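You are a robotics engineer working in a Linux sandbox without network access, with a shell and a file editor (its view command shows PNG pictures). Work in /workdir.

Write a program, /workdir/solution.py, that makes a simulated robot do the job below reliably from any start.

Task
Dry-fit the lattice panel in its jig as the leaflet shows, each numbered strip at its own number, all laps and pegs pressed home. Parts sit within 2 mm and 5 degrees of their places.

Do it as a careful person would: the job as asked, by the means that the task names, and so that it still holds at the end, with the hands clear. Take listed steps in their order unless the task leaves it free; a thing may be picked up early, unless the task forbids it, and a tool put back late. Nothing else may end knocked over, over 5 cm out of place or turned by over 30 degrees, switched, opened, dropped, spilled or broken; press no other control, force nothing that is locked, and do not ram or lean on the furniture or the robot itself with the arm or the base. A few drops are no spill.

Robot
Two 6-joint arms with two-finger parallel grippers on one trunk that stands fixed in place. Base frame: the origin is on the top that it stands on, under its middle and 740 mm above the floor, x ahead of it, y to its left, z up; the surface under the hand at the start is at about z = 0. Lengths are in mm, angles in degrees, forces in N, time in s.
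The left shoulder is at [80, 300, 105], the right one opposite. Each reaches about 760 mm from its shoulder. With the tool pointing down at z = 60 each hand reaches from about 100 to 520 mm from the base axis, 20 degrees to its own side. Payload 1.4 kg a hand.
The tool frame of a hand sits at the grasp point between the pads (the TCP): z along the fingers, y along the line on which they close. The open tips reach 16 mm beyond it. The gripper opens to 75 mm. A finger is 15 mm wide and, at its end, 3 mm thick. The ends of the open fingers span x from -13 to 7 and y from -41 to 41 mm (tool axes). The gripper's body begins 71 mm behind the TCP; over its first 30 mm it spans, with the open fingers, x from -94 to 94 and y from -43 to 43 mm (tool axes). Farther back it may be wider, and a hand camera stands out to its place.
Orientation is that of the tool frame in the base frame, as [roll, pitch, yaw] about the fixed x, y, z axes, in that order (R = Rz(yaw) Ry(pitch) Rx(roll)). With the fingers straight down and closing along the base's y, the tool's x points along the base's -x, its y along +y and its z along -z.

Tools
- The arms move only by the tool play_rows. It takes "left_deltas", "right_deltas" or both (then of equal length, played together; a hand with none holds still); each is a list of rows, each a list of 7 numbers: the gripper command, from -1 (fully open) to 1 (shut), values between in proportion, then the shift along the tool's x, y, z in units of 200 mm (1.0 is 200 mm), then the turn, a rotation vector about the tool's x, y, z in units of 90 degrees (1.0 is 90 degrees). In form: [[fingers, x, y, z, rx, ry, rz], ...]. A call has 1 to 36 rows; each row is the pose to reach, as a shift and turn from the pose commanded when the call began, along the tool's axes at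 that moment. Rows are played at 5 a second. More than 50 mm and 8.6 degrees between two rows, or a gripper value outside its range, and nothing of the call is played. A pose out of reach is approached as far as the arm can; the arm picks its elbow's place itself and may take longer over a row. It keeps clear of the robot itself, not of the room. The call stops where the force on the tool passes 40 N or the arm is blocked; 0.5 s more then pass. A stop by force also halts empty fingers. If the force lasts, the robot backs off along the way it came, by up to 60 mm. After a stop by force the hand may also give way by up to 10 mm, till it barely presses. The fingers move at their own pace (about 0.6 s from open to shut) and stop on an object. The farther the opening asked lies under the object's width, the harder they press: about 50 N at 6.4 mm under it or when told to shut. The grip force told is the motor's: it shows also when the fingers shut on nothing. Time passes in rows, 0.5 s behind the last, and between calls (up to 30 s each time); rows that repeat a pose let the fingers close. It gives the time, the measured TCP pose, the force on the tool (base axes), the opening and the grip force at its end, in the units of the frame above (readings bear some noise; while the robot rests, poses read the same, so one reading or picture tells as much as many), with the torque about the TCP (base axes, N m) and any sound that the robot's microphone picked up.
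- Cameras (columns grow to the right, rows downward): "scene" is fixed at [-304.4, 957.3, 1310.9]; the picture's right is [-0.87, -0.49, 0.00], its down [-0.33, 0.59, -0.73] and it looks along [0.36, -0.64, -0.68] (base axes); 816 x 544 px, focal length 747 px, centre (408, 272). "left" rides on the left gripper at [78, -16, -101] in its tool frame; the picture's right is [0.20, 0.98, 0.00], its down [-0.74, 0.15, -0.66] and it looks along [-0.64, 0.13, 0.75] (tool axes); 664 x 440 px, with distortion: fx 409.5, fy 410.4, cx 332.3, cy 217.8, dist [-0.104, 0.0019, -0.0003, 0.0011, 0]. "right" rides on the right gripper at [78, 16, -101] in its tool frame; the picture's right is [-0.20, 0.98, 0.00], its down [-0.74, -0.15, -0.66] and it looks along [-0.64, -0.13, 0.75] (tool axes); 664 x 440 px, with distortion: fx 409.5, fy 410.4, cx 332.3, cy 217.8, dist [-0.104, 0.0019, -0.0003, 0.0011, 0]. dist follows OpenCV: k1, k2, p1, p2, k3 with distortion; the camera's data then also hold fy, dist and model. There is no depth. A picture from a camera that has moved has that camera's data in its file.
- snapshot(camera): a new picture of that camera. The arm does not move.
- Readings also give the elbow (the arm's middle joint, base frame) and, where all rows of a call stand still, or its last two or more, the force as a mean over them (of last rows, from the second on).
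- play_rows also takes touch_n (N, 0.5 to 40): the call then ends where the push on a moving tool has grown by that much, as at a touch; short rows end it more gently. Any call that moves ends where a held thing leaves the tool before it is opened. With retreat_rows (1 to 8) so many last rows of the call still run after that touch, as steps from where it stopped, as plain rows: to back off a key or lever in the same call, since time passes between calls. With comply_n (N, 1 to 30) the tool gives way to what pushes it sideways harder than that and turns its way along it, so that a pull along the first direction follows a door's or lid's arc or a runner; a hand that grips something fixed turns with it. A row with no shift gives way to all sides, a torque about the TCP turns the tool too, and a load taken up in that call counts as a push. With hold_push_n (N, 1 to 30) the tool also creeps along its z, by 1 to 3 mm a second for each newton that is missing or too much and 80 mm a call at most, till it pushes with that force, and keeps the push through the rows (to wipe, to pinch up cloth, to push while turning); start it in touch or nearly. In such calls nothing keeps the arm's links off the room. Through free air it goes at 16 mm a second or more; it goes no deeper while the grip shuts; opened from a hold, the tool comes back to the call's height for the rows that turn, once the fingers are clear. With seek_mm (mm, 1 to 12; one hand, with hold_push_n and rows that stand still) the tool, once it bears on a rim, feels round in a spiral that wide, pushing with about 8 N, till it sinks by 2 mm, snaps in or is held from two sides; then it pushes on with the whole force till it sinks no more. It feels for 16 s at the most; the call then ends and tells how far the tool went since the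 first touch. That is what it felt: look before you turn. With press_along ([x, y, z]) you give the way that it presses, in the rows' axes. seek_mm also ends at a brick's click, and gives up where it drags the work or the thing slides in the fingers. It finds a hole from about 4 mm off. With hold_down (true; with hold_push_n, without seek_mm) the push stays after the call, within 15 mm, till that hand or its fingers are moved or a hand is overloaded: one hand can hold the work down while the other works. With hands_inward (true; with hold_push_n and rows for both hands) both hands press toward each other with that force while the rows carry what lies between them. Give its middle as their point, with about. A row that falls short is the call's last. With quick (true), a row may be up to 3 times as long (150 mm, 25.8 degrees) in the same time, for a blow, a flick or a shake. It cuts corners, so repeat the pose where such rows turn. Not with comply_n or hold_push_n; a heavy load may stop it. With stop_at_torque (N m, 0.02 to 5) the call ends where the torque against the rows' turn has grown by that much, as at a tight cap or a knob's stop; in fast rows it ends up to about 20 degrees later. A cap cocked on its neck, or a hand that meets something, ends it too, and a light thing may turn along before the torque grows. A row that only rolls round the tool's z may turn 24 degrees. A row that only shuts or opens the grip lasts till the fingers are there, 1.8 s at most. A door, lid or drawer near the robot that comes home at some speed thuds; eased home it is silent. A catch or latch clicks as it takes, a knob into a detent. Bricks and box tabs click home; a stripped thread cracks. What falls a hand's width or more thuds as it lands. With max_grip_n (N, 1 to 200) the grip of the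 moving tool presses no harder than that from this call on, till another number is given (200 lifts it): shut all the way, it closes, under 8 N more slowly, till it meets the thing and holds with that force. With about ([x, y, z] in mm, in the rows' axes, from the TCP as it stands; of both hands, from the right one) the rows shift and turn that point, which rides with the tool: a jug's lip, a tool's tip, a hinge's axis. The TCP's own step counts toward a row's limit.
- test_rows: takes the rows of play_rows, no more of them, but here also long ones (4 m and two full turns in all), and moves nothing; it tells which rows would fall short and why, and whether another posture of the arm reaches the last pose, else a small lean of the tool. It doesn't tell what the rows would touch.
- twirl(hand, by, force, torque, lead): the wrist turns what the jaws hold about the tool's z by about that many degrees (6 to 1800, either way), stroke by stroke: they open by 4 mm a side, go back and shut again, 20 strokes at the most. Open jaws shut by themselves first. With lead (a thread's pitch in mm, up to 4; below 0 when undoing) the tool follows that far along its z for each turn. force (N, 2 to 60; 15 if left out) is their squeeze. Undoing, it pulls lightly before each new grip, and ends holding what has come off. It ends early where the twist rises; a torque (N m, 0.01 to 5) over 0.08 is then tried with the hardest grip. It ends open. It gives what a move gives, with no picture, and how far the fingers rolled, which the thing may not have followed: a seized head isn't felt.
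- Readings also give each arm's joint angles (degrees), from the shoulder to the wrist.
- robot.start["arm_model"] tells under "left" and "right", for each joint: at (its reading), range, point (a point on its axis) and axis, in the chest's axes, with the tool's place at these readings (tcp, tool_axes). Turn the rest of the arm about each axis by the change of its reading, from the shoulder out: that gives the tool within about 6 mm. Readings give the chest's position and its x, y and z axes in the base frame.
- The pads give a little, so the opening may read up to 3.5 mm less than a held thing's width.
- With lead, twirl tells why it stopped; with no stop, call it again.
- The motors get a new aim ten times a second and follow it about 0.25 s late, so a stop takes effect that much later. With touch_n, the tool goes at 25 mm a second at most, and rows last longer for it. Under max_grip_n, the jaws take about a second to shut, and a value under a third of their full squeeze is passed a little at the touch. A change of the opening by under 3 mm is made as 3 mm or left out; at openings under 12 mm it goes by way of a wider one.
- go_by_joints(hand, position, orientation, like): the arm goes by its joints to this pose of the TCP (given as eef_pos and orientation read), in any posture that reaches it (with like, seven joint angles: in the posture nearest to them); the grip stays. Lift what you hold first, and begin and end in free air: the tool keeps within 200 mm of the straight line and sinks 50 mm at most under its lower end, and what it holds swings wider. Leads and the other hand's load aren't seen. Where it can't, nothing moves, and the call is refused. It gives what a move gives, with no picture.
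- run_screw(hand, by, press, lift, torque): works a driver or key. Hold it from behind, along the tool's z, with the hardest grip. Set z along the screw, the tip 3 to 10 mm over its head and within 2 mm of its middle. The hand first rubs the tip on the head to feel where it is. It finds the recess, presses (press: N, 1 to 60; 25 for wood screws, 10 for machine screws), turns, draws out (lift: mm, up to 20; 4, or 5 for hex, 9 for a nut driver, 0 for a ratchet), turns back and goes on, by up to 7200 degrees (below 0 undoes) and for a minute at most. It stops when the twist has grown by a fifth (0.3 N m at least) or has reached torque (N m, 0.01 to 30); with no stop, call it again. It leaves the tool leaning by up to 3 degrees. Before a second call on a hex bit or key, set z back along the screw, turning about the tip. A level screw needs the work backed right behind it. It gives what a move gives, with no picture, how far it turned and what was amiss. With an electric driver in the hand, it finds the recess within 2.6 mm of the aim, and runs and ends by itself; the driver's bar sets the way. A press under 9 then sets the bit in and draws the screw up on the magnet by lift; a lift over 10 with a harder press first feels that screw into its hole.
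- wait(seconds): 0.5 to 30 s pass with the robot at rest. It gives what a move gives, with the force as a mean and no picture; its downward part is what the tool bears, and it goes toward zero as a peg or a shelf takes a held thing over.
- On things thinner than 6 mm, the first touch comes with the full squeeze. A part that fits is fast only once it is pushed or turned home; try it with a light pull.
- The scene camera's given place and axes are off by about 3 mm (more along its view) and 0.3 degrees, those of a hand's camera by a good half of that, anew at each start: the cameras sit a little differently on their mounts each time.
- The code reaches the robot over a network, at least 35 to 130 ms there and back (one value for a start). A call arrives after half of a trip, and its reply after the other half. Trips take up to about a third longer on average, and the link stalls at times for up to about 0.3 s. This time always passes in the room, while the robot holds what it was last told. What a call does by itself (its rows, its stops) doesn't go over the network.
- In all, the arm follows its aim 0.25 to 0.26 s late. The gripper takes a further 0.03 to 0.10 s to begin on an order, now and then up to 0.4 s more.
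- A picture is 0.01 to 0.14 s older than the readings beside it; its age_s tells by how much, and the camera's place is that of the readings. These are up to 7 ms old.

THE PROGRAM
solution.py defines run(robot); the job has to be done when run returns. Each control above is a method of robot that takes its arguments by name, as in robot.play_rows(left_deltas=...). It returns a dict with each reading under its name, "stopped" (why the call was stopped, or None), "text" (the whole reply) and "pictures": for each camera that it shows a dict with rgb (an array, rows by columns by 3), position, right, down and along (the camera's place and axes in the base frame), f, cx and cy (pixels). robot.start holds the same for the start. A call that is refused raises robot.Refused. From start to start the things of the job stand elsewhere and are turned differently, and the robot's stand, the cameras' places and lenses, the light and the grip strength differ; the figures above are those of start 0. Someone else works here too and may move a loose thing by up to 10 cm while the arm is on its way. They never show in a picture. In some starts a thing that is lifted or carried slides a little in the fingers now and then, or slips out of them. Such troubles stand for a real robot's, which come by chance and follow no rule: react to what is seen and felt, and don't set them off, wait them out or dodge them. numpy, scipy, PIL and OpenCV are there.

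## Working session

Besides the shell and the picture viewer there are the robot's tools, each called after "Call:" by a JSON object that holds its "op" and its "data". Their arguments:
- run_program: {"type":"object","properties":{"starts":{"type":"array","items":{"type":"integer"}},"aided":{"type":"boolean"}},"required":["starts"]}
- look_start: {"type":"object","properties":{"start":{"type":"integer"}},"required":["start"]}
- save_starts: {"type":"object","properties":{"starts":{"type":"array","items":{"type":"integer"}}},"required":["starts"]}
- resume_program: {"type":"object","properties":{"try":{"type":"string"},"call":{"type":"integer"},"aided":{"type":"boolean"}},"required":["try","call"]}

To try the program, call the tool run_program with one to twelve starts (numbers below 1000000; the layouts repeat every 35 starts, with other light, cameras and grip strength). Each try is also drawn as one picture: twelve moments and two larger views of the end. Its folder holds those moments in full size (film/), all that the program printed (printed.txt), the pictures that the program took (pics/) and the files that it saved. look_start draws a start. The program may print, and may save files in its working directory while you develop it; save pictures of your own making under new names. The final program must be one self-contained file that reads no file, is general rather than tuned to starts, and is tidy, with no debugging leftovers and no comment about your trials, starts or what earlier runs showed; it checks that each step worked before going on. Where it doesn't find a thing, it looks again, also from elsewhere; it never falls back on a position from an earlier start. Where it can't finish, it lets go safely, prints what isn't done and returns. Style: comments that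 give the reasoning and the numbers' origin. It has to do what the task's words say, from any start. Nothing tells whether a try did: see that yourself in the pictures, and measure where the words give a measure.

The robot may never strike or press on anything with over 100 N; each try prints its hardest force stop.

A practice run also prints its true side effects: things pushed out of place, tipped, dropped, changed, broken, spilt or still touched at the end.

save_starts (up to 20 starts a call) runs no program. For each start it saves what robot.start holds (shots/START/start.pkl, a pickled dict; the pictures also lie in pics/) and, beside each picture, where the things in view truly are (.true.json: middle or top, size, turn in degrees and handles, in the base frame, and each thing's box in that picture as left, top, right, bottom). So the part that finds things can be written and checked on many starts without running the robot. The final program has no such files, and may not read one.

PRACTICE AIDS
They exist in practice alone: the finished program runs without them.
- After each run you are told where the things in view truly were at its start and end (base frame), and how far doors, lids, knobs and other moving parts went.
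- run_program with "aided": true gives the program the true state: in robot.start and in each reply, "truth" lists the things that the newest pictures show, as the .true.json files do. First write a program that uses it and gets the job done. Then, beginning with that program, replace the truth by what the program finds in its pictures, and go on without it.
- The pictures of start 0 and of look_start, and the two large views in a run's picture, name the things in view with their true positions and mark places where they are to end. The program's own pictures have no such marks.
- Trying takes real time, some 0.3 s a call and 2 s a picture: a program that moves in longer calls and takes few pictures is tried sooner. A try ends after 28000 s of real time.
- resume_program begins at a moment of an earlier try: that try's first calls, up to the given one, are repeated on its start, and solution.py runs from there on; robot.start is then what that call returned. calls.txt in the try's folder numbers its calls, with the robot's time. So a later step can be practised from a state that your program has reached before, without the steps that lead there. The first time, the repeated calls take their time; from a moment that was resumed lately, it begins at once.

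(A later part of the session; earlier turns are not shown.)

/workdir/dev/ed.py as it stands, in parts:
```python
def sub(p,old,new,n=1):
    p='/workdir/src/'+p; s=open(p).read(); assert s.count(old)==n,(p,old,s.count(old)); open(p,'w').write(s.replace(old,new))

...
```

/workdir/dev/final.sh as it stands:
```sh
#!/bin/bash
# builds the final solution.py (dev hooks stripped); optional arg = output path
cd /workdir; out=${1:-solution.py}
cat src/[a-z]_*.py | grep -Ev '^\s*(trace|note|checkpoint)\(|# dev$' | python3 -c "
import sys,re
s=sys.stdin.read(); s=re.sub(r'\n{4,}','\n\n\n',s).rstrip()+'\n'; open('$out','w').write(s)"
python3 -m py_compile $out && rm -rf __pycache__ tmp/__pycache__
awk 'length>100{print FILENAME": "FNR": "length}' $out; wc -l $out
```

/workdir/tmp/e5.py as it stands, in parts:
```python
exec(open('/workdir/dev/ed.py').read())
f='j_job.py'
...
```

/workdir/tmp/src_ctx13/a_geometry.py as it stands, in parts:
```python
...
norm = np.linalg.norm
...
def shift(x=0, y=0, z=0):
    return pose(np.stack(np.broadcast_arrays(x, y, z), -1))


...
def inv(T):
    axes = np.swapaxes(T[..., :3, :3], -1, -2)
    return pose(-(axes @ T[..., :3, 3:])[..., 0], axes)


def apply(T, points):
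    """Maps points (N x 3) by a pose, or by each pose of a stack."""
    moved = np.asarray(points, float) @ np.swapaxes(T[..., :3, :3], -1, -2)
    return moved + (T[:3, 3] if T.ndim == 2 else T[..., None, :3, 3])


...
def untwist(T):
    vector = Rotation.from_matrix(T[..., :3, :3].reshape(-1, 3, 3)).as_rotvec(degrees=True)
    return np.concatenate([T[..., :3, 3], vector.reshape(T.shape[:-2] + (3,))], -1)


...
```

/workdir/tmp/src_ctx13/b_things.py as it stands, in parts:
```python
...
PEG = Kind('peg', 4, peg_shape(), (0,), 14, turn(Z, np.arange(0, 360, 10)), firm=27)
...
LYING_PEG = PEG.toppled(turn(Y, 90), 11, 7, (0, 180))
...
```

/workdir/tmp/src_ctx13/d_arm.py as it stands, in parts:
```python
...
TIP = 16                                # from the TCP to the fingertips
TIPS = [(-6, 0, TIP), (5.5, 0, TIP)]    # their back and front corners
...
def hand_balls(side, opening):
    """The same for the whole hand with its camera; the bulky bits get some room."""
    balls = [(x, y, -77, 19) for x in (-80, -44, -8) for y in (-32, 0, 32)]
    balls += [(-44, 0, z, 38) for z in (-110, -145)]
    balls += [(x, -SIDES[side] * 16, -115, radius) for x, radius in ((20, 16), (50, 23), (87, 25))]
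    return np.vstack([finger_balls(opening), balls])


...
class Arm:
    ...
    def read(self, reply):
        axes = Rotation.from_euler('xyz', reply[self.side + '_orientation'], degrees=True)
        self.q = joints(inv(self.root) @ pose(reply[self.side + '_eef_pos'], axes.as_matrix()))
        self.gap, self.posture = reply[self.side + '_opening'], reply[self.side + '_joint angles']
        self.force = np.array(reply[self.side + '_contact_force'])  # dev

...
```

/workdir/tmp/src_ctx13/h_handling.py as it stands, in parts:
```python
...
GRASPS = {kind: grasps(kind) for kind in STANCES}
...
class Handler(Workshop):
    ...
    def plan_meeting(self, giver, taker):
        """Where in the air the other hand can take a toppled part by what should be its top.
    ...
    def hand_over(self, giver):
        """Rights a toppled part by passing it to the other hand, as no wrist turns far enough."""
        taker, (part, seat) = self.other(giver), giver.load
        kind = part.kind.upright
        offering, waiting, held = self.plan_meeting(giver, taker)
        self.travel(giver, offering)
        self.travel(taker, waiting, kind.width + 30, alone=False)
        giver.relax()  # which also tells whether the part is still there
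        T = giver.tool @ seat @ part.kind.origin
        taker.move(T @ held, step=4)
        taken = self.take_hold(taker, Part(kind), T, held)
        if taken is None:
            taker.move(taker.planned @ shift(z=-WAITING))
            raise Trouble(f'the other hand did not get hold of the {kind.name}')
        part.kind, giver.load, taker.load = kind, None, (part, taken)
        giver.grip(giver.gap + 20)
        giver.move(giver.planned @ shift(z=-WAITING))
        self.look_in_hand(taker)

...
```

```bash
cd /workdir && cat src/g_workshop.py
```

```text
# ------------------------------------------------------------------------------------------------
# What is known about the bench, and how the arms look at it
# ------------------------------------------------------------------------------------------------

class Part:
    """One piece of the kit, and what is known about it."""

    def __init__(self, kind):
        self.kind = kind            # as it stands or lies now
        self.pose = None            # on the bench, in a rack or in the jig; None if held or lost
        self.fitted = False
        self.tallies = np.zeros(7)  # summed evidence for the numbers 1 to 7

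    @property
    def thing(self):
        return self.kind.shape, self.pose

    @property
    def loose(self):
        return self.pose is not None and not self.fitted

    @property
    def number(self):
        """The number on a cross strip, once it has been read beyond doubt."""
        second, best = np.sort(self.tallies)[-2:]
        return int(self.tallies.argmax()) + 1 if best > .8 and best - second > .05 else None


class Workshop:
    """Keeps track of the parts, and moves the arms about to look at them."""

    CELL = 12

    def __init__(self, robot):
        self.robot = robot
        self.arms = [Arm(robot, side) for side in SIDES]
        self.parts = [Part(kind) for kind in KINDS for _ in range(kind.count)]
        self.base = None   # the base frame's pose in the world
        self.views = {}    # each camera's last picture
        self.setbacks = 0  # since the last part went in
        self.astray = []   # the kinds of which a part has gone astray, and so may have toppled
        self.glimpses = []  # the last surveys that showed what may be a dropped peg
        self.unseen = list(STOCK)  # slots that are taken to be full until they have been seen
        # How much each cell of the bench is worth a look, and how often it has had one in vain.
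        x0, x1, y0, y1 = BENCH_AREA
        cells = np.array(list(itertools.product(range(x0 + 20, x1 - 20, self.CELL),
                                                range(y0 + 20, y1 - 20, self.CELL), [12])))
        self.cells = cells[heights_of([LEAFLET], cells) < 1]
        self.interest = np.ones(len(self.cells))
        self.puzzled = np.zeros(len(self.cells))

    # ---- the model ----

    def things(self, without=None):
        return FIXTURE + [LEAFLET] + [part.thing for part in self.parts
                                      if part.pose is not None and part is not without]

    def body(self):
        """The robot's mast, and the plates that the arms are screwed to."""
        blocks = [capsule((0, 0, 0), (0, 0, 32), 49), capsule((0, 0, 32), (0, 0, 85), 35),
                  capsule((0, 0, 90), (-155, 0, 550), 25),
                  capsule((-155, 0, 550), (-110, 0, 690), 80)]
        blocks += [block((24, 96), (y - 100, y + 100), (0, 1)) for y in (-300, 300)]
        return [(self.base @ frame, half, radius) for frame, half, radius in blocks]

    def blocks(self, without=None):
        """Obstacles other than the arms."""
        return self.body() + blocks_of(self.things(without) + [ROOM])

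    def taken(self, T):
        return any(part.pose is not None and norm(part.pose[:3, 3] - T[:3, 3]) < 12
                   for part in self.parts)

    def other(self, arm):
        return self.arms[1 - self.arms.index(arm)]

    def space(self, arm, without=None, q=None, low=0):
        """The obstacles for an arm, with the other one parked or in the posture q."""
        other = self.other(arm)
        q = self.parking(other) if q is None else q
        frames = [other.calibration.root @ T for T in links(other.calibration.true_joints(q))]
        balls = {0: [(0, 0, -90, 40), (0, 0, -45, 40), (20, 0, 0, 42)], **LINK_BALLS,
                 5: hand_balls(other.side, other.opening)[-22:]}
        # The robot refuses to bring one arm much closer than 25 mm to the other.
        limbs = [(frames[k] @ pose(ball[:3]), np.zeros(3), ball[3] + 25)
                 for k in balls for ball in balls[k]]
        limbs.append((frames[5] @ shift(-10, 0, -10), np.array([16, 45, 26]), 15))
        if other.load:
            part, seat = other.load
            limbs += [(frames[5] @ seat @ T, half, 5) for T, half, _ in part.kind.shape.blocks]
        return Space(arm, self.blocks(without) + limbs + [floor_at(low)])

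    def missing(self, kind=None):
        held = [arm.load[0] for arm in self.arms if arm.load]
        return [part for part in self.parts
                if part.pose is None and part not in held and kind in (None, part.kind)]

    def wonder(self, points, radius, worth):
        """Makes the cells near some points worth a look."""
        points = points[::len(points) // 200 + 1]
        near = norm(self.cells[:, None, :2] - points[:, :2], axis=2).min(1) < radius
        self.interest[near] = np.maximum(self.interest[near], worth * .4 ** self.puzzled[near])
        return near

    def lose(self, part):
        """A part isn't where it was; someone may have moved it by up to 10 cm."""
        self.wonder(apply(part.pose, part.kind.shape.corners), 110, 30)
        part.__init__(part.kind.upright)
        self.astray, self.glimpses = self.astray + [part.kind], []

    # ---- moving about ----

    @staticmethod
    def parking(arm):
        return PARKED * (SIDES[arm.side], 1, 1, 1, 1, 1.)

    def travel(self, arm, goal, opening=None, alone=True):
        """Takes an arm to a posture, keeping clear of everything; the other arm parks first."""
        other = self.other(arm)
        if alone and np.abs(other.plan - self.parking(other)).max() > 1:
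            self.travel(other, self.parking(other), alone=False)
        if arm.adrift:
            arm.anchor()
        opening = arm.opening if opening is None or arm.load else opening
        load = arm.load and (arm.load[0].kind, arm.load[1])
        width = arm.gap if load else max(opening, arm.opening)
        # Until an arm is calibrated, its fingertips may be 25 mm from where they are read.
        margins = (16, 9) if len(arm.calibration.sightings) > 1 else (45, 30)
        space = self.space(arm, q=other.q, low=FENCE + 2)  # a part may have been put anywhere
        way = next(filter(None, (space.route(goal, width, load, m) for m in margins)), None)
        if way is None:
            raise Trouble(f'no free way for the {arm.side} arm')
        arm.opening = opening
        arm.sweep(way)
        arm.anchor()  # over many calls, the commanded pose can creep away by millimetres

    def look_at(self, points, arms=None, distances=(230, 330), variety=0., merit=from_above):
        """Takes a picture from where a free hand sees the points best."""
        options = []
        for arm in arms or [arm for arm in self.arms if not arm.load]:
            q, worth = viewpoints(arm, self.views[arm.side], points, distances, 12, merit)
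            worth *= 1 - np.abs(q - arm.plan).max(1, initial=0) / 1500
            for seen, *_ in arm.calibration.sightings[-5:]:
                worth *= 1 - variety * np.exp(-(norm(q - seen, axis=1) / 70) ** 2)
            best = np.argsort(-worth)[:60]
            margin = 25 if len(arm.calibration.sightings) > 1 else 55
            if len(best):
                free = self.space(arm).clearance(q[best], 12) > margin
                options += [(worth[k], arm, q[k]) for k in best[free][:3]]
        for _, arm, q in sorted(options, key=lambda option: -option[0]):
            try:
                self.travel(arm, q, 12)
            except Trouble:
                continue
            return self.look(arm)
        raise Trouble('no place to look from')

    # ---- looking ----

    def look(self, arm):
        """A picture from a hand. Whatever shows of the jig in it also calibrates that arm."""
        view = View(self.robot.snapshot(camera=arm.side)['pictures'][arm.side])
        view.grey, self.views[arm.side] = self.views[arm.side].grey, view
        calibration = arm.calibration
        arm.q = joints(inv(arm.root) @ view.told @ inv(MOUNTS[arm.side]))
        hand = [(gripper_shape(arm.gap), pose())]
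        if arm.load:
            hand.append((arm.load[0].kind.shape, arm.load[1]))

        def aim(camera):
            view.camera = camera
            view.hand = [(shape, camera @ inv(calibration.mount) @ T) for shape, T in hand]

        camera, doubt = calibration.expect(arm.q, arm.heading)
        aim(camera)
        known = [part for part in self.parts if part.pose is not None]
        landmarks = FIXTURE + [part.thing for part in known if part.fitted]
        others = [LEAFLET] + [part.thing for part in known if not part.fitted] + view.hand
        if len(calibration.sightings) < 2:
            others += STOCK
        else:
            doubt = 4 * doubt
        fit = Fit(view, landmarks, others, camera, doubt)
        view.anchored = fit.share > .45 and fit.count > (50 if calibration.sightings else 200)
        if view.anchored:
            aim(camera @ inv(twist(fit.x)))
            calibration.learn(arm.q, arm.heading, view.camera, fit.information)
        return view

    def recheck(self, view, part):
        """Measures a part anew. If it isn't about where it was, it is lost; says which."""
        survey, kind = Survey(view, self.things(part)), part.kind
        if kind is LYING_PEG:
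            near = RANDOM.normal(middle(kind, part.pose)[:3, 3], 2, (5000, 3))
            stance, T, scores = find_peg(self.glimpses + [survey] * 2, near)
            if stance is not kind or scores[-1] < .5 or kind.apart(T, part.pose) > 8:
                self.lose(part)
                return False
            part.pose = max(T @ kind.alike, key=lambda U: U[:3, X] @ part.pose[:3, X])
            return True
        along = .02 if kind is LONG else 2  # from close above, a long strip is the same all along
        spread = (along, 2, 2, 4, 1, 1) if tilted(part.pose) else (along, 2, 1, .2, .2, 1)
        found = survey.match(kind, part.pose, spread)
        # Notches repeat, so a part that has been moved along itself still fits quite well.
        guesses = [(kind, part.pose @ shift(k * PITCH)) for k in range(-3, 4)
                   if kind.length > 4 * PITCH]
        if found is None or any(
                score > 1.05 * found[0] + 6 and kind.apart(T, found[1]) > 20
                for score, _, T in survey.ranked(guesses, spread)):
            self.lose(part)
            return False
        part.pose = found[1]
        return True

    def enter(self, kind, T):
        """Notes where a missing part has turned up; says whether one of that kind was missing."""
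        for part in self.parts if not self.missing(kind.upright) else []:
            if part.kind.upright is kind.upright and part.loose \
                    and norm(part.pose[:3, 3] - T[:3, 3]) < 120:
                self.lose(part)  # it may be the one that was moved here
        for part in self.missing(kind.upright)[:1]:
            # A peg that is taken to stand on its block is in a hole there, 11 mm lower.
            slots = [slot for slot in SLOTS.get(kind, [])
                     if kind.apart(slot, T) < (14 if kind is PEG else 6)]
            part.kind, part.pose = kind, (slots + [T])[0]
            return True
        return False

    def identify(self, survey, patch):
        """Enters the part that a patch of red wood is, if that is clear; says whether it was."""
        stances = [kind for kind in STANCES if kind.upright is not PEG
                   and (kind in KINDS or kind.upright in self.astray)]
        # Toppled or tilted, a part has to fit better to be believed.
        found = [(score * (1 - .1 * (kind not in KINDS) - .1 * tilted(T)), kind, T)
                 for score, kind, T in survey.explanations(patch, stances)]
        score, kind, T = max(found, key=lambda each: each[0], default=(0, None, None))
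        if score < 20:
            return False
        rivals = [(other, U) for each, other, U in found if each > .92 * score - 4
                  and (other is not kind or kind.apart(T, U) > 12)]
        if rivals or not survey.shows_well(kind, T):
            for other, U in rivals + [(kind, T)]:
                self.wonder(apply(U, other.shape.corners), 20, 100)
            return False
        return self.enter(kind, T)

    def identify_peg(self, survey, patch):
        """The same for a pale patch. Two looks from 20 degrees apart have to show a peg there."""
        surveys, count = self.glimpses + [survey], 10000
        heights = RANDOM.uniform(3, survey.points[patch, 2].max() + 20, (count, 1))
        kind, T, scores = find_peg(
            surveys, survey.view.on_plane(RANDOM.choice(survey.rays[patch], count), heights))
        sights = unit(np.array([each.view.camera[:3, 3] for each in surveys]) - T[:3, 3])
        second = scores[sights @ sights[-1] < np.cos(np.radians(20))].max(initial=0)
        return min(scores[-1], second) > .6 and self.enter(kind, T)

    def take_stock(self, view):
        """Updates all that is known about the loose parts from a hand's picture."""
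        def surveyed():
            return Survey(view, self.things() + self.unseen)

        survey = surveyed()
        around = grown(np.any([p for p in survey.strays() if survey.area[p].sum() > 400], 0)
                       & survey.on_bench, 3)
        for part in self.parts:
            if part.loose and survey.shows_well(part.kind, part.pose):
                silhouette = survey.silhouette(part.kind, part.pose)
                if survey.coloured(part.kind, silhouette) < .3:
                    self.lose(part)
                elif (silhouette & around).any() and part.kind in (STILE, RAIL):
                    self.recheck(view, part)
        for kind, slots in SLOTS.items():
            spread = (.3 if kind is PEG else 1.2, .4, .4, .3, .3, .3)
            for slot in slots:
                if self.missing(kind) and not self.taken(slot) and survey.shows_well(kind, slot):
                    unseen = [thing for thing in self.unseen if thing[1] is not slot]
                    closer = Survey(view, self.things() + unseen)
                    poses = slot @ IN_SLOT[:3 if kind in self.astray and kind is not PEG else 1]
                    found = [(result[0], T) for T in poses
                             if (result := closer.match(kind, T, spread))]
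                    if found:
                        self.missing(kind)[0].pose = max(found, key=lambda each: each[0])[1]
                        self.unseen = unseen
                    elif closer.coloured(kind, closer.silhouette(kind, slot)) < .3:
                        self.unseen = unseen
        survey = surveyed()
        while any(self.identify(survey, patch) for patch in survey.strays()[:4]):
            survey = surveyed()
        strays = survey.strays()
        # Pegs are only sought outside their block once it has been seen.
        if len(self.missing(PEG)) > sum(shape is PEG.shape for shape, _ in self.unseen):
            glimpse = [survey] if survey.strays(pale=True) else []
            while any(self.identify_peg(survey, patch) for patch in survey.strays(pale=True)[:4]):
                survey = surveyed()
            self.glimpses = (self.glimpses + glimpse)[-3:]
            strays += survey.strays(pale=True)
        for part in self.parts:
            if part.kind is CROSS and part.loose:
                self.read_number(view, part)

        xy, depth = view.project(self.cells)
        seen = view.inside(xy, 15) & (depth < 500) & (view.camera[2, 3] > .45 * depth)
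        seen[seen] = cast(view.camera, view.hand + [LEAFLET], xy[seen])[0] > depth[seen] - 5
        self.interest[seen] *= .02
        for patch in strays:
            self.puzzled[self.wonder(view.on_plane(survey.rays[patch], 12), 45, 100)] += 1

    def read_number(self, view, part):
        scores = tally_scores(view, part.pose, self.things(part) + view.hand)
        if scores is not None and scores.max() > part.tallies.max():
            part.tallies = scores

    def read_numbers(self):
        """Looks closer at the cross strips whose numbers are in doubt."""
        strips = [part for part in self.parts if part.kind is CROSS and part.pose is not None]
        for _ in range(10):
            numbers = [part.number for part in strips]
            doubtful = [part for part in strips if not part.fitted
                        and (part.number is None or numbers.count(part.number) > 1)]
            if not doubtful:
                return
            for part in doubtful:
                part.tallies = np.zeros(7)
            bars = [(x, 0, CROSS.height) for x in (-16, 0, 16)]
            points = np.vstack([apply(part.pose, bars) for part in doubtful])
            self.take_stock(self.look_at(points, distances=(150, 230), variety=.5))
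            strips = [part for part in strips if part.pose is not None]

    def scan_scene(self):
        """Notes where the scene camera, too coarse to tell parts apart, shows unexplained wood."""
        view = View(self.robot.snapshot(camera='scene')['pictures']['scene'])
        view.camera, view.grey = self.views['scene'].camera, self.views['scene'].grey
        survey = Survey(view, self.things())
        for patch in survey.strays():
            self.wonder(view.on_plane(survey.rays[patch], 9), 25, 100)

    def search(self, wanted):
        """Looks about until the wanted parts are found, or it seems no use."""
        for attempt in range(36):
            kinds = [part.kind for part in wanted if part.pose is None]
            if not kinds:
                return
            if attempt % 12 == 6:
                self.scan_scene()
            if attempt == 18:
                self.astray, self.unseen = self.astray + kinds, []
            slots = [slot[:3, 3] for kind in kinds for slot in SLOTS.get(kind, [])
                     if not self.taken(slot)]
            if slots and attempt % 6 == 3:
                points = np.array(slots) + (0, 0, 20)
            else:
                self.interest = np.maximum(self.interest, .01)
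                chosen = RANDOM.choice(len(self.cells), 400, p=self.interest / self.interest.sum())
                points = self.cells[chosen]
                self.interest[chosen] *= .7  # some can't be seen from anywhere
            try:
                self.take_stock(self.look_at(points, variety=.4))
            except Trouble:
                continue

    def begin(self):
        """Finds the jig, and calibrates both arms on it."""
        self.views = {name: View(picture) for name, picture in self.robot.start['pictures'].items()}
        jig = find_jig(self.views['scene'])
        for arm in self.arms:  # up and back, which is safe wherever things stand
            arm.anchor()
            arm.sweep([raised(arm.plan, 80), self.parking(arm)])
        for swing in (0, 40, -40):  # the left arm may stand between the scene camera and the jig
            if swing:
                self.arms[0].sweep([PARKED + (swing, 0, 0, 0, 0, 0.)])
            view = View(self.robot.snapshot(camera='scene')['pictures']['scene'])
            found = find_jig(view)
            if found is not None:
                jig, self.views['scene'] = found, view
                break
        if jig is None:
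            raise Trouble('the jig was not found')
        self.base = inv(jig)
        for arm in self.arms:
            arm.calibration = Calibration(self.base @ arm.root, MOUNTS[arm.side])
        self.scan_scene()
        self.wonder(np.array(PEG_SLOTS)[:, :3, 3], 25, 200)  # too pale to show in that picture
        for arm in self.arms:
            # The jig's half and the racks on this arm's side, from five different directions.
            ys = (-190, 50) if arm.side == 'right' else (50, 420)
            points = np.array(list(itertools.product(np.linspace(-110, 170, 8),
                                                     np.linspace(*ys, 8), [FENCE])))
            for _ in range(12):
                view = self.look_at(points, arms=[arm], distances=(200, 330), variety=.9)
                if len(arm.calibration.sightings) > 2:
                    self.take_stock(view)
                if len(arm.calibration.sightings) == 5:
                    break
            else:
                raise Trouble(f'the {arm.side} camera does not make out the jig')
        # The arms now know better than the scene camera where the robot stands.
        misses = [(arm.calibration.root - self.base @ arm.root)[:3, 3] for arm in self.arms]
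        self.base = pose(np.mean(misses, 0) * (1, 1, 0)) @ self.base
```

```bash
cd /workdir && dev/final.sh tmp/final_v3.py && python3 dev/lint.py tmp/final_v3.py; cat dev/story.py | head -40; grep -n "Setback" runs/045_start14/printed.txt | head -30; ls runs/045_start14 runs/045_start14/pics | head -20
```

```text
tmp/final_v3.py: 2139: 102
tmp/final_v3.py: 2497: 101
2736 tmp/final_v3.py
unused top ['run']
unread attrs set()
no docstring: ['add'] []
# log of an aided run, merged with the true poses as they first show.  usage: RUN_startS from to [regex to drop]
import sys,pickle,re,numpy as np
d='/workdir/runs/'+sys.argv[1]; a,b=int(sys.argv[2]),int(sys.argv[3]); skip=sys.argv[4] if len(sys.argv)>4 else 'XXX'
s=int(d.split('start')[1]); c=np.r_[pickle.load(open('/workdir/tmp/jig.pkl','rb'))[s%35][:2],0]
N={'frame stile':'stile','frame rail':'rail','corner peg':'peg','numbered cross strip':'cross','long notched strip':'long'}
ev=[];seen=[]
for l in pickle.load(open(d+'/looks.pkl','rb')):
    for t in l['truth'] or []:
        if t['name'] not in N: continue
        p=np.array(t['centre'])-c; tl=t.get('tilt',0)
        if not any(n==t['name'] and np.abs(p-q).max()<2.5 and abs(tl-u)<4 for n,q,u in seen):
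            seen.append((t['name'],p,tl)); ev.append((l['n']-.5,'  TRUE %d %s %s yaw %d tilt %d'%(l['n'],N[t['name']],p.astype(int),t['yaw'],tl)))
n=0
for line in open(d+'/log.txt'):
    m=re.match(r'\s*(?:ck |! )?(\d+) ',line)
    if m: n=int(m[1])
    if line.startswith('ck') or re.search(skip,line) or 'seating 0' in line: continue
    line=re.sub(r'-?\d+\.\d*',lambda m:'%g'%(round(float(m[0]),1 if abs(float(m[0]))<10 else 0)+0),line.strip()); line=re.sub(r'\s+',' ',line).replace('[ ','[').replace(' ]',']')
    ev.append((n,line[:230]))
for n,t in sorted(ev,key=lambda e:e[0]):
    if a<=n<=b: print(t)
runs/045_start14:
calls.pkl
calls.txt
ck_1023.pkl
ck_1063.pkl
ck_1090.pkl
ck_1115.pkl
ck_1140.pkl
ck_1166.pkl
ck_1195.pkl
ck_1225.pkl
ck_1230.pkl
ck_124.pkl
ck_1266.pkl
ck_132.pkl
ck_1321.pkl
ck_1348.pkl
ck_1375.pkl
ck_165.pkl
ck_197.pkl
```

```bash
cd /workdir && cat src/f_planning.py | sed -n 1,210p
```

```text
# ------------------------------------------------------------------------------------------------
# Planning: room for the arm, ways through it, places to look from, and grasps
# ------------------------------------------------------------------------------------------------

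SWAY = np.array([1, 1, .8, .5, .5, .4])  # how much a degree of each joint moves things about


class Space:
    """The obstacles for one arm."""

    def __init__(self, arm, blocks):
        self.arm = arm
        frames, self.halves, self.radii = (np.array(a) for a in zip(*blocks))
        self.frames = inv(frames)

    def distance(self, points):
        """From each point (N x 3) to the nearest obstacle."""
        nearest = np.full(len(points), 200.)
        low, high = points.min(0), points.max(0)
        middles = apply(self.frames, [(low + high) / 2])[:, 0]
        close = (norm(np.maximum(np.abs(middles) - self.halves, 0), axis=1) - self.radii
                 < norm(high - low) / 2 + 120)
        for frame, half, radius in zip(self.frames[close], self.halves[close], self.radii[close]):
            beyond = np.abs(points @ frame[:3, :3].T + frame[:3, 3]) - half
            deepest = np.maximum(np.maximum(beyond[:, 0], beyond[:, 1]), beyond[:, 2])
            outside = np.maximum(beyond, 0)
            away = np.sqrt(np.einsum('ij,ij->i', outside, outside)) + np.minimum(deepest, 0)
            nearest = np.minimum(nearest, away - radius)
        return nearest

    def clearance(self, q, opening, load=None):
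        """The least gap around arm, hand and load (kind, pose in the tool), for stacked q."""
        true = self.arm.calibration.true_joints(q)
        frames = [self.arm.calibration.root @ T for T in links(true)]
        hand = hand_balls(self.arm.side, opening)
        if load:
            hand = np.vstack([hand, part_balls(*load)])
        groups = [(frames[5], hand)] + [(frames[k], np.array(b)) for k, b in LINK_BALLS.items()]
        least = np.full(len(q), 200.)
        for frame, balls in groups:
            middles = apply(frame, balls[:, :3])
            gaps = self.distance(middles.reshape(-1, 3)).reshape(len(q), -1) - balls[:, 3]
            least = np.minimum(least, gaps.min(1))
        if load:
            least = np.minimum(least, own_room(true, part_balls(*load), (42, 48, 48)))
        # What the robot allows has a margin in it already.
        as_read, as_is = self.arm.allowance(np.stack([q, true]), opening)
        return np.minimum(least, 1.5 * np.minimum(as_read - 2, as_is + 3))

    def route(self, goal, opening, load, margin):
        """Waypoints from where the arm is to goal; None if no way is found."""
        ends = np.array([self.arm.plan, goal])
        end_tools, end_gaps = links(ends)[-1], self.clearance(ends, opening, load)
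        if end_gaps[1] < 0:
            return None

        def walk(a, b):
            """The postures from a toward b as far as they have room, and whether that is all."""
            q = np.linspace(a, b, int(np.abs(b - a) @ SWAY / 2) + 3)
            # The full margin can't be had at ends that lie close to something; it is built up.
            away = norm(links(q)[-1][:, None, :3, 3] - end_tools[:, :3, 3], axis=2)
            needed = np.minimum((np.minimum(end_gaps, margin) - 1 + .08 * away).min(1), margin)
            roomy = self.clearance(q, opening, load) >= needed
            return q[:max(roomy.argmin(), 1)] if not roomy.all() else q, roomy.all()

        def ways():
            """Straight, over the top, folded up, and along random trees grown from both ends."""
            yield list(ends)
            for height in (30, 60, 90, 120):
                yield [ends[0], *(raised(q, height) for q in ends), goal]
            yield [ends[0], *(folded(q) for q in ends), goal]
            trees = [[ends[0]]], [[goal]]
            for attempt in range(400):
                own, other = trees[attempt % 2], trees[1 - attempt % 2]
                branch = own[-1 - int(len(own) * RANDOM.random() ** 2)]
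                q = branch[-1]
                lures = raised(q, 150), folded(q), other[0][0]
                aim = q + RANDOM.random() * (lures[RANDOM.integers(3)] - q) \
                    + RANDOM.normal(0, RANDOM.uniform(1, 10), 6) / SWAY ** 2
                steps = walk(q, aim.clip(LOWEST + 3, HIGHEST - 3))[0]
                if len(steps) > 3:
                    own.append(branch + [steps[-2]])
                    nearest = min(other, key=lambda each: np.abs(each[-1] - steps[-2]) @ SWAY)
                    if walk(steps[-2], nearest[-1])[1]:
                        yield (own[-1] + nearest[::-1])[::1 - 2 * (attempt % 2)]

        for way in ways():
            if all(walk(a, b)[1] for a, b in zip(way, way[1:])):
                for k in list(range(len(way) - 2, 0, -1)):
                    if walk(way[k - 1], way[k + 1])[1]:
                        del way[k]
                return way[1:]
        return None


def raised(q, height):
    """The posture with the wrist so much higher, drawn in where the reach runs out."""
    tool = links(q)[-1]
    inward = -tool[:3, 3] * (1, 1, 0) / norm(tool[:2, 3])
    trials = joints(pose((0, 0, height) + np.arange(0, 200, 10)[:, None] * inward) @ tool)
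    usable = trials[:, 2] > LOWEST[2] + 3
    return trials[usable.argmax()].clip(LOWEST + 3, HIGHEST - 3) if usable.any() else q


def folded(q):
    """The parked posture, swung and rolled like q."""
    return np.r_[q[0], PARKED[1:5], q[5]]


def part_balls(kind, T):
    """Balls (x, y, z, radius) that fill a part."""
    kind, T = kind.upright, T @ kind.origin
    if kind is PEG:
        return np.c_[apply(T, [(0, 0, z) for z in np.linspace(4, 31, 5)]), np.full(5, 4.5)]
    xs = np.linspace(-1, 1, int(kind.length / 14)) * (kind.length / 2 - 6)
    ys, zs, radius = ((-8, 8), (8,), 9.5) if kind.width > kind.height else ((0,), (5, 13), 6)
    middles = list(itertools.product(xs, ys, zs))
    return np.c_[apply(T, middles), np.full(len(middles), radius)]


def viewpoints(arm, view, points, distances, opening, merit):
    """Postures that show some points, and how well: not hidden, near, from a direction of merit."""
    count = 5000
    targets = points[RANDOM.choice(len(points), count)].astype(float)
    targets[::2] = points.mean(0)
    root = arm.calibration.root
    swing = np.degrees(np.arctan2(*(targets[:, :2] - root[:2, 3]).T[::-1]))
    tools = (turn(Z, swing + RANDOM.uniform(-150, 150, count))
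             @ turn(X, RANDOM.normal(0, 15, count))
             @ DOWN @ turn(Y, RANDOM.uniform(-35, 35, count)))
    cameras = tools @ arm.calibration.mount
    rays = np.c_[RANDOM.uniform(-.5, .5, count), RANDOM.uniform(-.4, 0, count), np.ones(count)]
    rays *= RANDOM.uniform(*distances, count)[:, None] / norm(rays, axis=1, keepdims=True)
    cameras[:, :3, 3] = targets - (cameras[:, :3, :3] @ rays[..., None])[..., 0]
    q = arm.solve(cameras @ inv(arm.calibration.mount))
    keep = np.flatnonzero(leeway(q) > 5)[:500]
    q, cameras = q[keep], cameras[keep]

    local = apply(inv(cameras), points)
    xy = local[..., :2] / np.maximum(local[..., 2:], 1)
    step = 8
    rays = view.grid(step)
    hand = [(gripper_shape(opening + 4), up(inv(arm.calibration.mount), 1000))]
    hidden = (cast(shift(z=1000), hand, rays.reshape(-1, 2))[3] == 0).reshape(rays.shape[:2])
    column, row = np.moveaxis((view.pixel(xy) / step).round().astype(int), -1, 0)
    seen = view.inside(xy, 20) & ~hidden[row.clip(0, len(hidden) - 1),
                                         column.clip(0, hidden.shape[1] - 1)]
    distance = norm(local, axis=2)
    sights = (cameras[:, None, :3, 3] - points) / distance[..., None]
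    return q, (seen * merit(sights) * (1.2 * distances[1] / distance).clip(0, 1) ** 3).mean(1)


def grasps(kind):
    """Tool poses on an upright part, and what speaks against each.

    The fingers close across the part. They may lean along it: leaning outward adds reach.
    """
    tools, costs = [], []
    depths = (kind.depth, 5.5) if kind in (CROSS, LONG) else (kind.depth,)
    for hold, lean, flip, depth in itertools.product(kind.holds, range(-30, 41, 10), kind.flips,
                                                     depths):
        tool = turn(Z, flip) @ DOWN @ turn(Y, -lean)
        tips = apply(tool, TIPS)
        # The middle of the pads' contact with the part goes to the hold.
        contact = tips[:, 0].mean() + tool[0, 2] / tool[2, 2] * depth / 2
        tools.append(shift(hold - contact, 0, kind.height - depth - tips[:, 2].min()) @ tool)
        costs.append((lean / 20) ** 2 + (hold / 40) ** 2 + 1.5 * (kind.depth - depth))
    return np.array(tools), np.array(costs)


def odd_grasps(kind, yaw):
    """The same for a part in a tight spot: anywhere along it, and tilted across it, too."""
    span = kind.span(turn(Z, yaw))
    along = .4 * (kind.length + kind.width - span)
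    least = 5.5 if kind is LYING_PEG else 4  # the fingers would ride up over its round top
    hold, lean, tilt, depth = RANDOM.uniform((-along, -40, -30, least), (along, 45, 30, kind.depth),
                                             (4000, 4)).T
    tilt *= RANDOM.random(len(tilt))
    tools = turn(X, tilt) @ DOWN @ turn(Y, -lean)
    x, y, z = apply(tools, TIPS).T
    tools = (turn(Z, yaw + RANDOM.choice(kind.flips, len(tools)))
             @ shift(hold - x.mean(0), -y.mean(0), kind.height - depth - z.min(0)) @ tools)
    # One finger is higher than the other, and its lowest corner may lie beyond the part's end.
    beyond = (np.abs(hold - x.mean(0) + np.choose(z.argmin(0), x)) - along + 2).clip(0)
    depth -= span / 2 * np.abs(tools[:, Z, Y]) + beyond * np.abs(np.tan(np.radians(lean)))
    costs = (lean / 20) ** 2 + (tilt / 10) ** 2 + 3 * (hold / along) ** 2 + 2 * (kind.depth - depth)
    return tools[depth > least][:600], costs[depth > least][:600]


def squared(held):
    """A tool pose on a part, once the pads have rolled the part to lie flat on them."""
    pinch, closing = pose((held @ shift(z=TIP - 3))[:3, 3]), held[:3, Y]
    roll = np.degrees(np.arcsin(np.cross(closing, unit(closing * (1, 1, 0)))))
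    return pinch @ twist(np.r_[0, 0, 0, roll]) @ inv(pinch) @ held


HOVER = 32  # lifts a part out of any rack or notch with 15 mm to spare


def strain(arm, tools):
    """What speaks against working at these tool poses; inf if they are out of reach."""
    q = arm.solve(np.stack([tools, up(tools, HOVER + 4)]))
    room = leeway(q).min(0)
    return np.where(room > 3, 12 / np.maximum(room, 3), np.inf), q[0]
```

```bash
cd /workdir && grep -n "did not get hold\|DROPPED\|aside" runs/045_start14/log.txt | cut -c1-200 | head -40; ls keep; ls runs/045_start14/pics | wc -l
```

```text
45:    225 DROPPED peg [  65.79 -156.63   44.5     0.1     0.34 -129.62]
46:    234 aside peg 5 [  63.44 -120.97   28.4     1.42   -0.95  112.64] [  12.92    0.     17.96   -0.   -170.     -0.  ] 9 0.77
51:Setback: the other hand did not get hold of the peg.
56:    259 DROPPED peg [ -13.23 -337.29   85.3    -1.6    -5.2  -125.35]
64:    280 DROPPED peg [ 47.21 354.57  61.84   0.24   0.82  -5.78]
72:    302 DROPPED peg [ 66.92 158.56  44.39   0.09  -0.16 -69.56]
80:    344 aside peg 5 [ 54.86 210.56   0.43   0.53  -2.94  20.42] [-13.41   0.    17.87   0.   170.     0.  ] 9 4.83
96:    410 aside peg 5 [   1.43 -316.77    0.04   -0.59   -0.39 -112.03] [ 10.75   0.    17.16   0.   180.     0.  ] 9 0.49
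101:Setback: the other hand did not get hold of the peg.
105:    445 aside peg 5 [-187.53   48.04   -0.      0.      0.     29.95] [-13.41   0.    17.87   0.   170.     0.  ] 9 1.05
121:    526 aside peg 5 [ 10.47 365.26   0.29  -2.87   0.51 159.67] [-15.07   0.56  17.92  -0.08 176.96  -3.09] 4.5 9.59
128:    550 aside peg 5 [ 61.65 564.95   0.95  -0.     0.   135.04] [-11.25   0.    17.16   0.   180.     0.  ] 9 0.42
133:Setback: the other hand did not get hold of the peg.
137:    585 aside peg 5 [-40.47 554.39  -0.    -0.     0.   164.98] [  -7.04    0.     18.25   -0.   -160.     -0.  ] 9 1.33
142:Setback: the other hand did not get hold of the peg.
146:    621 aside peg 5 [ 70.07 534.44   1.7   -0.     0.   104.88] [  8.59   0.    17.87   0.   170.     0.  ] 9 0.98
151:Setback: the other hand did not get hold of the peg.
155:    657 aside peg 5 [-144.56  173.35   -0.      0.     -0.    -75.11] [  -7.04    0.     18.25   -0.   -160.     -0.  ] 9 1.89
160:Setback: the other hand did not get hold of the peg.
164:    691 aside peg 5 [ 57.6  523.12   0.1    0.    -0.   -59.96] [-13.41   0.    17.87   0.   170.     0.  ] 9 1.07
180:    738 DROPPED peg [ -31.32   54.01   72.65   -0.01   -0.04 -100.28]
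181:    814 aside peg 5 [-154.91  175.16    0.1     0.11   -1.25   10.49] [  6.57   0.    18.08   0.   160.     0.  ] 9 2.79
204:    888 DROPPED peg [-77.37  74.6   62.91  -0.2   -0.06  81.04]
205:    900 aside peg 5 [-156.71  110.4     0.37    0.13   -0.28   49.41] [-11.25   0.    17.16   0.   180.     0.  ] 9 0.54
228:    976 DROPPED peg [ -62.53 -151.91   46.25    0.09   -0.6    12.09]
045_start10
045_start12
045_start13
045_start14
045_start15
045_start9
410
```

```bash
cd /workdir && python3 dev/story.py 045_start14 548 715 | cut -c1-200; cat tmp/v9.py | head -30
```

```text
550 aside peg 5 [62 565 0.9 0 0 135] [-11 0 17 0 180 0] 9 0.4
  TRUE 553 peg [ 62 564   4] yaw -134 tilt 90
553 refit [-0.4 -0.2 -0.7 0 -2.6 0.2]
559 gripped [0.5 -0.2 1.1 -0.1 0.1 0] 6.8 [0.6 0.3 0.1]
  TRUE 561 peg [ 62 564  35] yaw -136 tilt 90
561 in hand [0 0 0 0 0 0] 0 0 | [0 0 0 0 0 0] 0 0
569 gripped [-0.8 -2.8 0 0.3 -0.1 -0.2] 15 [0.5 0.2 0.6]
Setback: the other hand did not get hold of the peg.
  TRUE 577 peg [-42 553  35] yaw -94 tilt 92
577 in hand [0 0 0 0 0 0] 0 0 | [0 0 0 0 0 0] 0 0
582 down [-0.4 -0.3 0.8 -0.1 0 0] [0.5 1.1 4.2]
585 aside peg 5 [-40 554 0 0 0 165] [-7 0 18 0 -160 0] 9 1.3
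  TRUE 588 peg [-41 554   4] yaw -105 tilt 90
588 refit [1.5 1 3.8 0 12 0.4]
594 gripped [-0.6 -0.3 2.8 -0.1 0.2 0.1] 6.7 [-0.8 0.2 0.3]
  TRUE 596 peg [-42 553  38] yaw -102 tilt 91
596 in hand [0 0 0 0 0 0] 0 0 | [0 0 0 0 0 0] 0 0
604 gripped [-0.8 -0.8 -1.4 0 0.1 0.2] 15 [0.7 0.3 -0.7]
Setback: the other hand did not get hold of the peg.
  TRUE 613 peg [ 70 533  34] yaw 148 tilt 79
613 in hand [0 0 0 0 0 0] 0 0 | [0 0 0 0 0 0] 0 0
618 down [-0.3 -0.6 3.9 -0.3 -0.1 -0.1] [-1 -0.7 4.2]
621 aside peg 5 [70 534 1.7 0 0 105] [8.6 0 18 0 170 0] 9 1
  TRUE 625 peg [ 70 534   4] yaw -165 tilt 90
625 refit [0.9 0.6 -1.7 0 1.4 0]
631 gripped [-0.4 -0.4 0.2 0.2 -0.1 0] 6.6 [0.4 0.7 0.5]
  TRUE 633 peg [ 68 533  35] yaw -167 tilt 90
633 in hand [0 0.4 0 0 -0.1 0] 0.7 34 | [0 0.3 0.8 0 -2.1 -0.1] 0.7 34
641 gripped [-0.8 -0.3 -0.1 -0.2 0.1 0.3] 14 [0 -1.2 -0.8]
Setback: the other hand did not get hold of the peg.
  TRUE 649 peg [-146  173   37] yaw 7 tilt 88
649 in hand [0 0 0 0 -0.1 0.1] 0.6 33 | [-0.1 -0.1 1.1 0 -2.3 0.1] 0.6 33
654 down [-0.5 0.1 -0.6 0.2 -0.1 -0.1] [0.2 1.4 0.9]
657 aside peg 5 [-145 173 0 0 0 -75] [-7 0 18 0 -160 0] 9 1.9
  TRUE 660 peg [-146  174    4] yaw 14 tilt 90
660 refit [-0.4 -1 0.3 0 5.5 0]
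666 gripped [-0.7 -0.8 1.1 0.1 0 -0.1] 6.8 [-0.6 0.3 -0.7]
668 in hand [0 0 0 0 0 0] 0 0 | [0 0 0 0 0 0] 0 0
675 gripped [-0.7 -0.6 -0.1 0.2 0.1 0.3] 17 [0.7 -0.3 -0.3]
Setback: the other hand did not get hold of the peg.
  TRUE 683 peg [ 60 521  38] yaw 2 tilt 84
683 in hand [0 0 0 0 0 0] 0 0 | [0 0 0 0 0 0] 0 0
688 down [-0.7 -0.2 1.1 -0.2 0.2 0] [-1.3 0.3 3.3]
691 aside peg 5 [58 523 0.1 0 0 -60] [-13 0 18 0 170 0] 9 1.1
  TRUE 694 peg [ 58 522   4] yaw 30 tilt 90
694 refit [-0.5 0.2 0.5 0 4 0.1]
700 gripped [0.1 -0.9 2.4 0 0 0] 6.6 [0 -0.3 0.8]
  TRUE 702 peg [ 57 521  38] yaw 26 tilt 89
702 in hand [0 0 0 0 0 0] 0 0 | [0 0 0 0 0 0] 0 0
709 gripped [0.9 1 1.5 -0.3 -0.1 0.4] 6.7 [1.3 -0.3 -1]
  TRUE 712 peg [-48 130 127] yaw -39 tilt 38
712 in hand [-1.9 0.7 0.1 0.1 0.1 0] 0.6 24 | [-1 0.7 0.5 0.1 1.5 0] 0.6 24
exec(open('/workdir/dev/lib.py').read())
ims=[]
for n in sys.argv[4:]:
    f=glob.glob('/workdir/runs/%s/pics/%s_*.png'%(sys.argv[1],n.zfill(3)))[0]
    im=cv2.imread(f); im=im if 'scene' in f else cv2.rotate(im,cv2.ROTATE_180); s=float(sys.argv[3])*664/im.shape[1]; im=cv2.resize(im,None,fx=s,fy=s,interpolation=cv2.INTER_AREA); im=(255*(im/255.)**.75).astype('u1')
    cv2.putText(im,os.path.basename(f)[:-4],(4,16),0,.5,(0,255,255),1); ims.append(im)
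mont(ims,int(sys.argv[2]))
```

```bash
cd /workdir && cat > tmp/t1.py <<'EOF'
exec(open('/workdir/tmp/final_v3.py').read())
G=GRASPS[LYING_PEG][0]
for g in G[[3,11]]:
  for al in LYING_PEG.alike:
    seat=inv(al@g)
    given=inv(seat@LYING_PEG.origin)
    held=(PEG.alike[:,None]@GRASPS[PEG][0]).reshape(-1,4,4)
    for w in (23,8):
        ours,theirs=hand_balls('left',7),hand_balls('right',w)
        gaps=(norm(apply(held,theirs[:,:3])[:,:,None]-apply(given,ours[:,:3]),axis=3)-theirs[:,3:]-ours[:,3]).min((1,2))
        print(untwist(g).round(0), 'height on peg', (given@shift(z=TIP))[2,3].round(1), w, np.sort(gaps)[::-1][[0,10,20,50]].round(1))
EOF
python3 tmp/t1.py; grep -n "def finger_balls" -A32 src/d_arm.py
```

```text
[-11.   0.  17.   0. 180.   0.] height on peg 6.2 23 [7.5 6.  5.1 2.6]
[-11.   0.  17.   0. 180.   0.] height on peg 6.2 8 [5.7 5.1 5.  4.5]
[-11.   0.  17.   0. 180.   0.] height on peg 28.8 23 [ 3.6  2.3  1.1 -1.3]
[-11.   0.  17.   0. 180.   0.] height on peg 28.8 8 [-1.5 -1.9 -2.2 -2.3]
[ 11.   0.  17.   0. 180.   0.] height on peg 28.2 23 [ 3.4  2.   0.6 -2.9]
[ 11.   0.  17.   0. 180.   0.] height on peg 28.2 8 [-2.2 -2.7 -2.8 -3.2]
[ 11.   0.  17.   0. 180.   0.] height on peg 6.8 23 [11.5 11.4 11.1 10.5]
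[ 11.   0.  17.   0. 180.   0.] height on peg 6.8 8 [10.4 10.   9.7  9.4]
89:def finger_balls(opening):
90-    """Balls (x, y, z, radius) that fill the fingers, in the tool's axes."""
91-    balls = []
92-    for z in (14.6, 11, 6.5, 1, -6, -14, -24, -37, -54):
93-        back, thickness = (np.interp(-z, -FINGER[:, 0], FINGER[:, k]) for k in (1, 2))
94-        radius = thickness / 2
95-        balls += [(x, sign * (opening / 2 + radius), z, radius) for sign in (-1, 1)
96-                  for x in np.linspace(back + radius, 5.5 - radius, 4)]
97-    return np.array(balls)
98-
99-
100-def hand_balls(side, opening):
101-    """The same for the whole hand with its camera; the bulky bits get some room."""
102-    balls = [(x, y, -77, 19) for x in (-80, -44, -8) for y in (-32, 0, 32)]
103-    balls += [(-44, 0, z, 38) for z in (-110, -145)]
104-    balls += [(x, -SIDES[side] * 16, -115, radius) for x, radius in ((20, 16), (50, 23), (87, 25))]
105-    return np.vstack([finger_balls(opening), balls])
106-
107-
108-def own_room(q, balls, radii=(36, 40, 35)):
109-    """The gap from balls that ride on the tool to the arm's own foot, shoulder and upper arm."""
110-    frames, gaps = links(q), []
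111-    for link, zs, radius in zip((0, 1, 1), ((-105, 0), (0, 0), (0, UPPER_ARM)), radii):
112-        local = apply(inv(frames[link]) @ frames[5], balls[:, :3])
113-        local[..., 2] -= local[..., 2].clip(*zs)
114-        gaps.append((norm(local, axis=-1) - balls[:, 3]).min(-1) - radius)
115-    return np.min(gaps, 0)
116-
117-
118-# Balls that fill the arm, for each link of links() in its own axes, with 5 mm to spare.
119-LINK_BALLS = {1: [(0, 0, z, 45) for z in (70, 135, 200)] + [(0, 0, 264, 62)],
120-              2: [(-55, 0, 35, 55), (-60, 0, 105, 43), (-60, 0, 175, 40), (-60, 0, 245, 45)],
121-              3: [(0, 0, -WRIST, 42), (85, 0, -WRIST, 46)]}
```

```bash
cd /workdir && python3 - <<'EOF'
exec(open('/workdir/dev/ed.py').read())
sub('src/h_handling.py','''        kind = part.kind.upright
        offering, waiting, held = self.plan_meeting(giver, taker)
''','''        kind = part.kind.upright
        # Either end of a peg will do as its top, so that is the free one.
        seat = min(seat @ part.kind.alike, key=lambda T: apply(inv(T @ part.kind.origin), TIPS)[0, Z])
        giver.load = part, seat
        offering, waiting, held = self.plan_meeting(giver, taker)
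''')
EOF
cat dev/ed.py; python3 dev/story.py 045_start9 0 2000 'in hand|gripped|TRUE.*(stile|rail|cross|long)|seating|^\s*[0-9]* *[~vpP>t]? *\[' | grep -n -B3 -A2 "not where" | cut -c1-170
```

```text
def sub(p,old,new,n=1):
    p='/workdir/src/'+p; s=open(p).read(); assert s.count(old)==n,(p,old,s.count(old)); open(p,'w').write(s.replace(old,new))

def between(f,a0,b0,new):
    a=open('/workdir/src/'+f).read(); assert a.count(a0)==1,(a0,a.count(a0)); i=a.index(a0); j=a.index(b0,i); open('/workdir/src/'+f,'w').write(a[:i]+new+a[j:])
79-  TRUE 377 peg [ -66 -156   61] yaw 160 tilt 0
80-sink 5 0.3,-0.5,18 v0.3,1,14 ~-0.2,0,12 p-1.6,-0.4,-1.8 P-1.1,-1.4,-2.1
81-390 shove [136 -102 0.9 2.4 -2.3 92] [32 3.1 18 -179 -10 -5.5] [-30 0 0]
82:Setback: the peg is not where it was.
83-  TRUE 395 peg [ -68 -156   30] yaw 162 tilt 2
84-416 shove [136 -102 1.1 3.9 -3.8 92] [34 2.3 19 -177 -1.9 -20] [-30 0 0]
85:Setback: the peg is not where it was.
86-440 shove [135 -103 1 -0.7 -0.7 -90] [-25 -1.9 19 177 -13 -23] [105 0 0]
87-445 refit [0.1 -0.5 0.5 -0.1 -3.4 -1.4]
--
98-  TRUE 551 long [-201 -103    9] yaw -90 tilt 0
99-551 refit [-0.4 -0.4 0.4 0 0.1 1.4]
100-567 shove [127 -162 13 72 -18 137] [7.9 -20 17 128 -55 -5.9] [0 80 0]
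101:Setback: the peg is not where it was.
102-  TRUE 602 peg [ 136 -153    4] yaw -179 tilt 90
103-605 shove [136 -153 1.2 0.2 0.2 -90] [-33 -2.3 19 4.4 -165 2.9] [80 0 0]
104:Setback: the peg is not where it was.
105-662 shove [136 -151 1.2 3.9 -3.7 92] [-28 6 18 141 -53 -34] [105 0 0]
106-666 refit [-0.1 0.1 0.3 -0.1 1.2 -0.9]
--
109-699 refit [0.5 -0.3 0.5 -0.2 -7.2 -2.7]
110-  TRUE 710 peg [ 136 -129    4] yaw -180 tilt 90
111-728 shove [136 -128 1.3 1.2 1.2 -90] [-31 -2.7 19 8.6 -167 2] [80 0 0]
112:Setback: the peg is not where it was.
113-745 shove [137 -129 0.5 2.1 2.1 -90] [-27 -2.6 19 -177 4.6 34] [55 0 0]
114-748 refit [-0.2 -0.6 0.2 0 -2.7 -0.5]Traceback (most recent call last):
  File "<stdin>", line 2, in <module>
  File "<string>", line 2, in sub
FileNotFoundError: [Errno 2] No such file or directory: '/workdir/src/src/h_handling.py'
```

```bash
cd /workdir && python3 - <<'EOF'
exec(open('/workdir/dev/ed.py').read())
sub('h_handling.py','''        kind = part.kind.upright
        offering, waiting, held = self.plan_meeting(giver, taker)
''','''        kind = part.kind.upright
        # Either end of a peg will do as its top, so that is the free one.
        seat = min(seat @ part.kind.alike, key=lambda T: inv(T @ part.kind.origin)[Z] @ (0, 0, TIP, 1))
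        giver.load = part, seat
        offering, waiting, held = self.plan_meeting(giver, taker)
''')
EOF
ls runs/045_start9/pics | sed -n '1,400p' | tr '\n' ' ' | grep -o "\b\(39[0-9]\|4[12][0-9]\|60[5-9]\|61[0-2]\|73[0-4]\)_[a-z]*.png" | tr '\n' ' '
```

```text
390_left.png 393_left.png 410_left.png 417_left.png 420_left.png 
```

```bash
cd /workdir && ls keep/045_start9 | head -3; ls runs/045_start9/pics | wc -l; sed -n '388,398p' runs/045_start9/calls.txt | cut -c1-120; ls runs/045_start9/pics | tail -3; ls runs/045_start9/pics | tr '\n' ' ' | grep -o "\b\(38[0-9]\|39[0-9]\|40[0-9]\)_[a-z]*.png" | tr '\n' ' '
```

```text
000_left.json
000_left.png
000_right.json
466
388 765.3 s play_rows
389 767.3 s play_rows
390 768.3 s play_rows
391 776.9 s play_rows
392 777.7 s go_by_joints
393 783.1 s play_rows
394 783.9 s go_by_joints
395 784.0 s snapshot
396 786.0 s play_rows
397 787.5 s play_rows
398 793.1 s play_rows
992_left.png
995_left.json
995_left.png
383_left.png 390_left.png 393_left.png 
```

```bash
cd /workdir && python3 tmp/v9.py 045_start9 2 0.9 393 420 && grep -n "^ *39[0-9]\|^ *41[0-9]" runs/045_start9/log.txt | cut -c1-100
```

```text
91:    390 shove [ 135.54 -101.92    0.93    2.4    -2.33   91.7 ] [  32.26    3.09   18.37 -178.83 
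94:    416 shove [ 135.62 -102.32    1.15    3.94   -3.81   91.76] [  33.93    2.28   19.01 -177.08 
```

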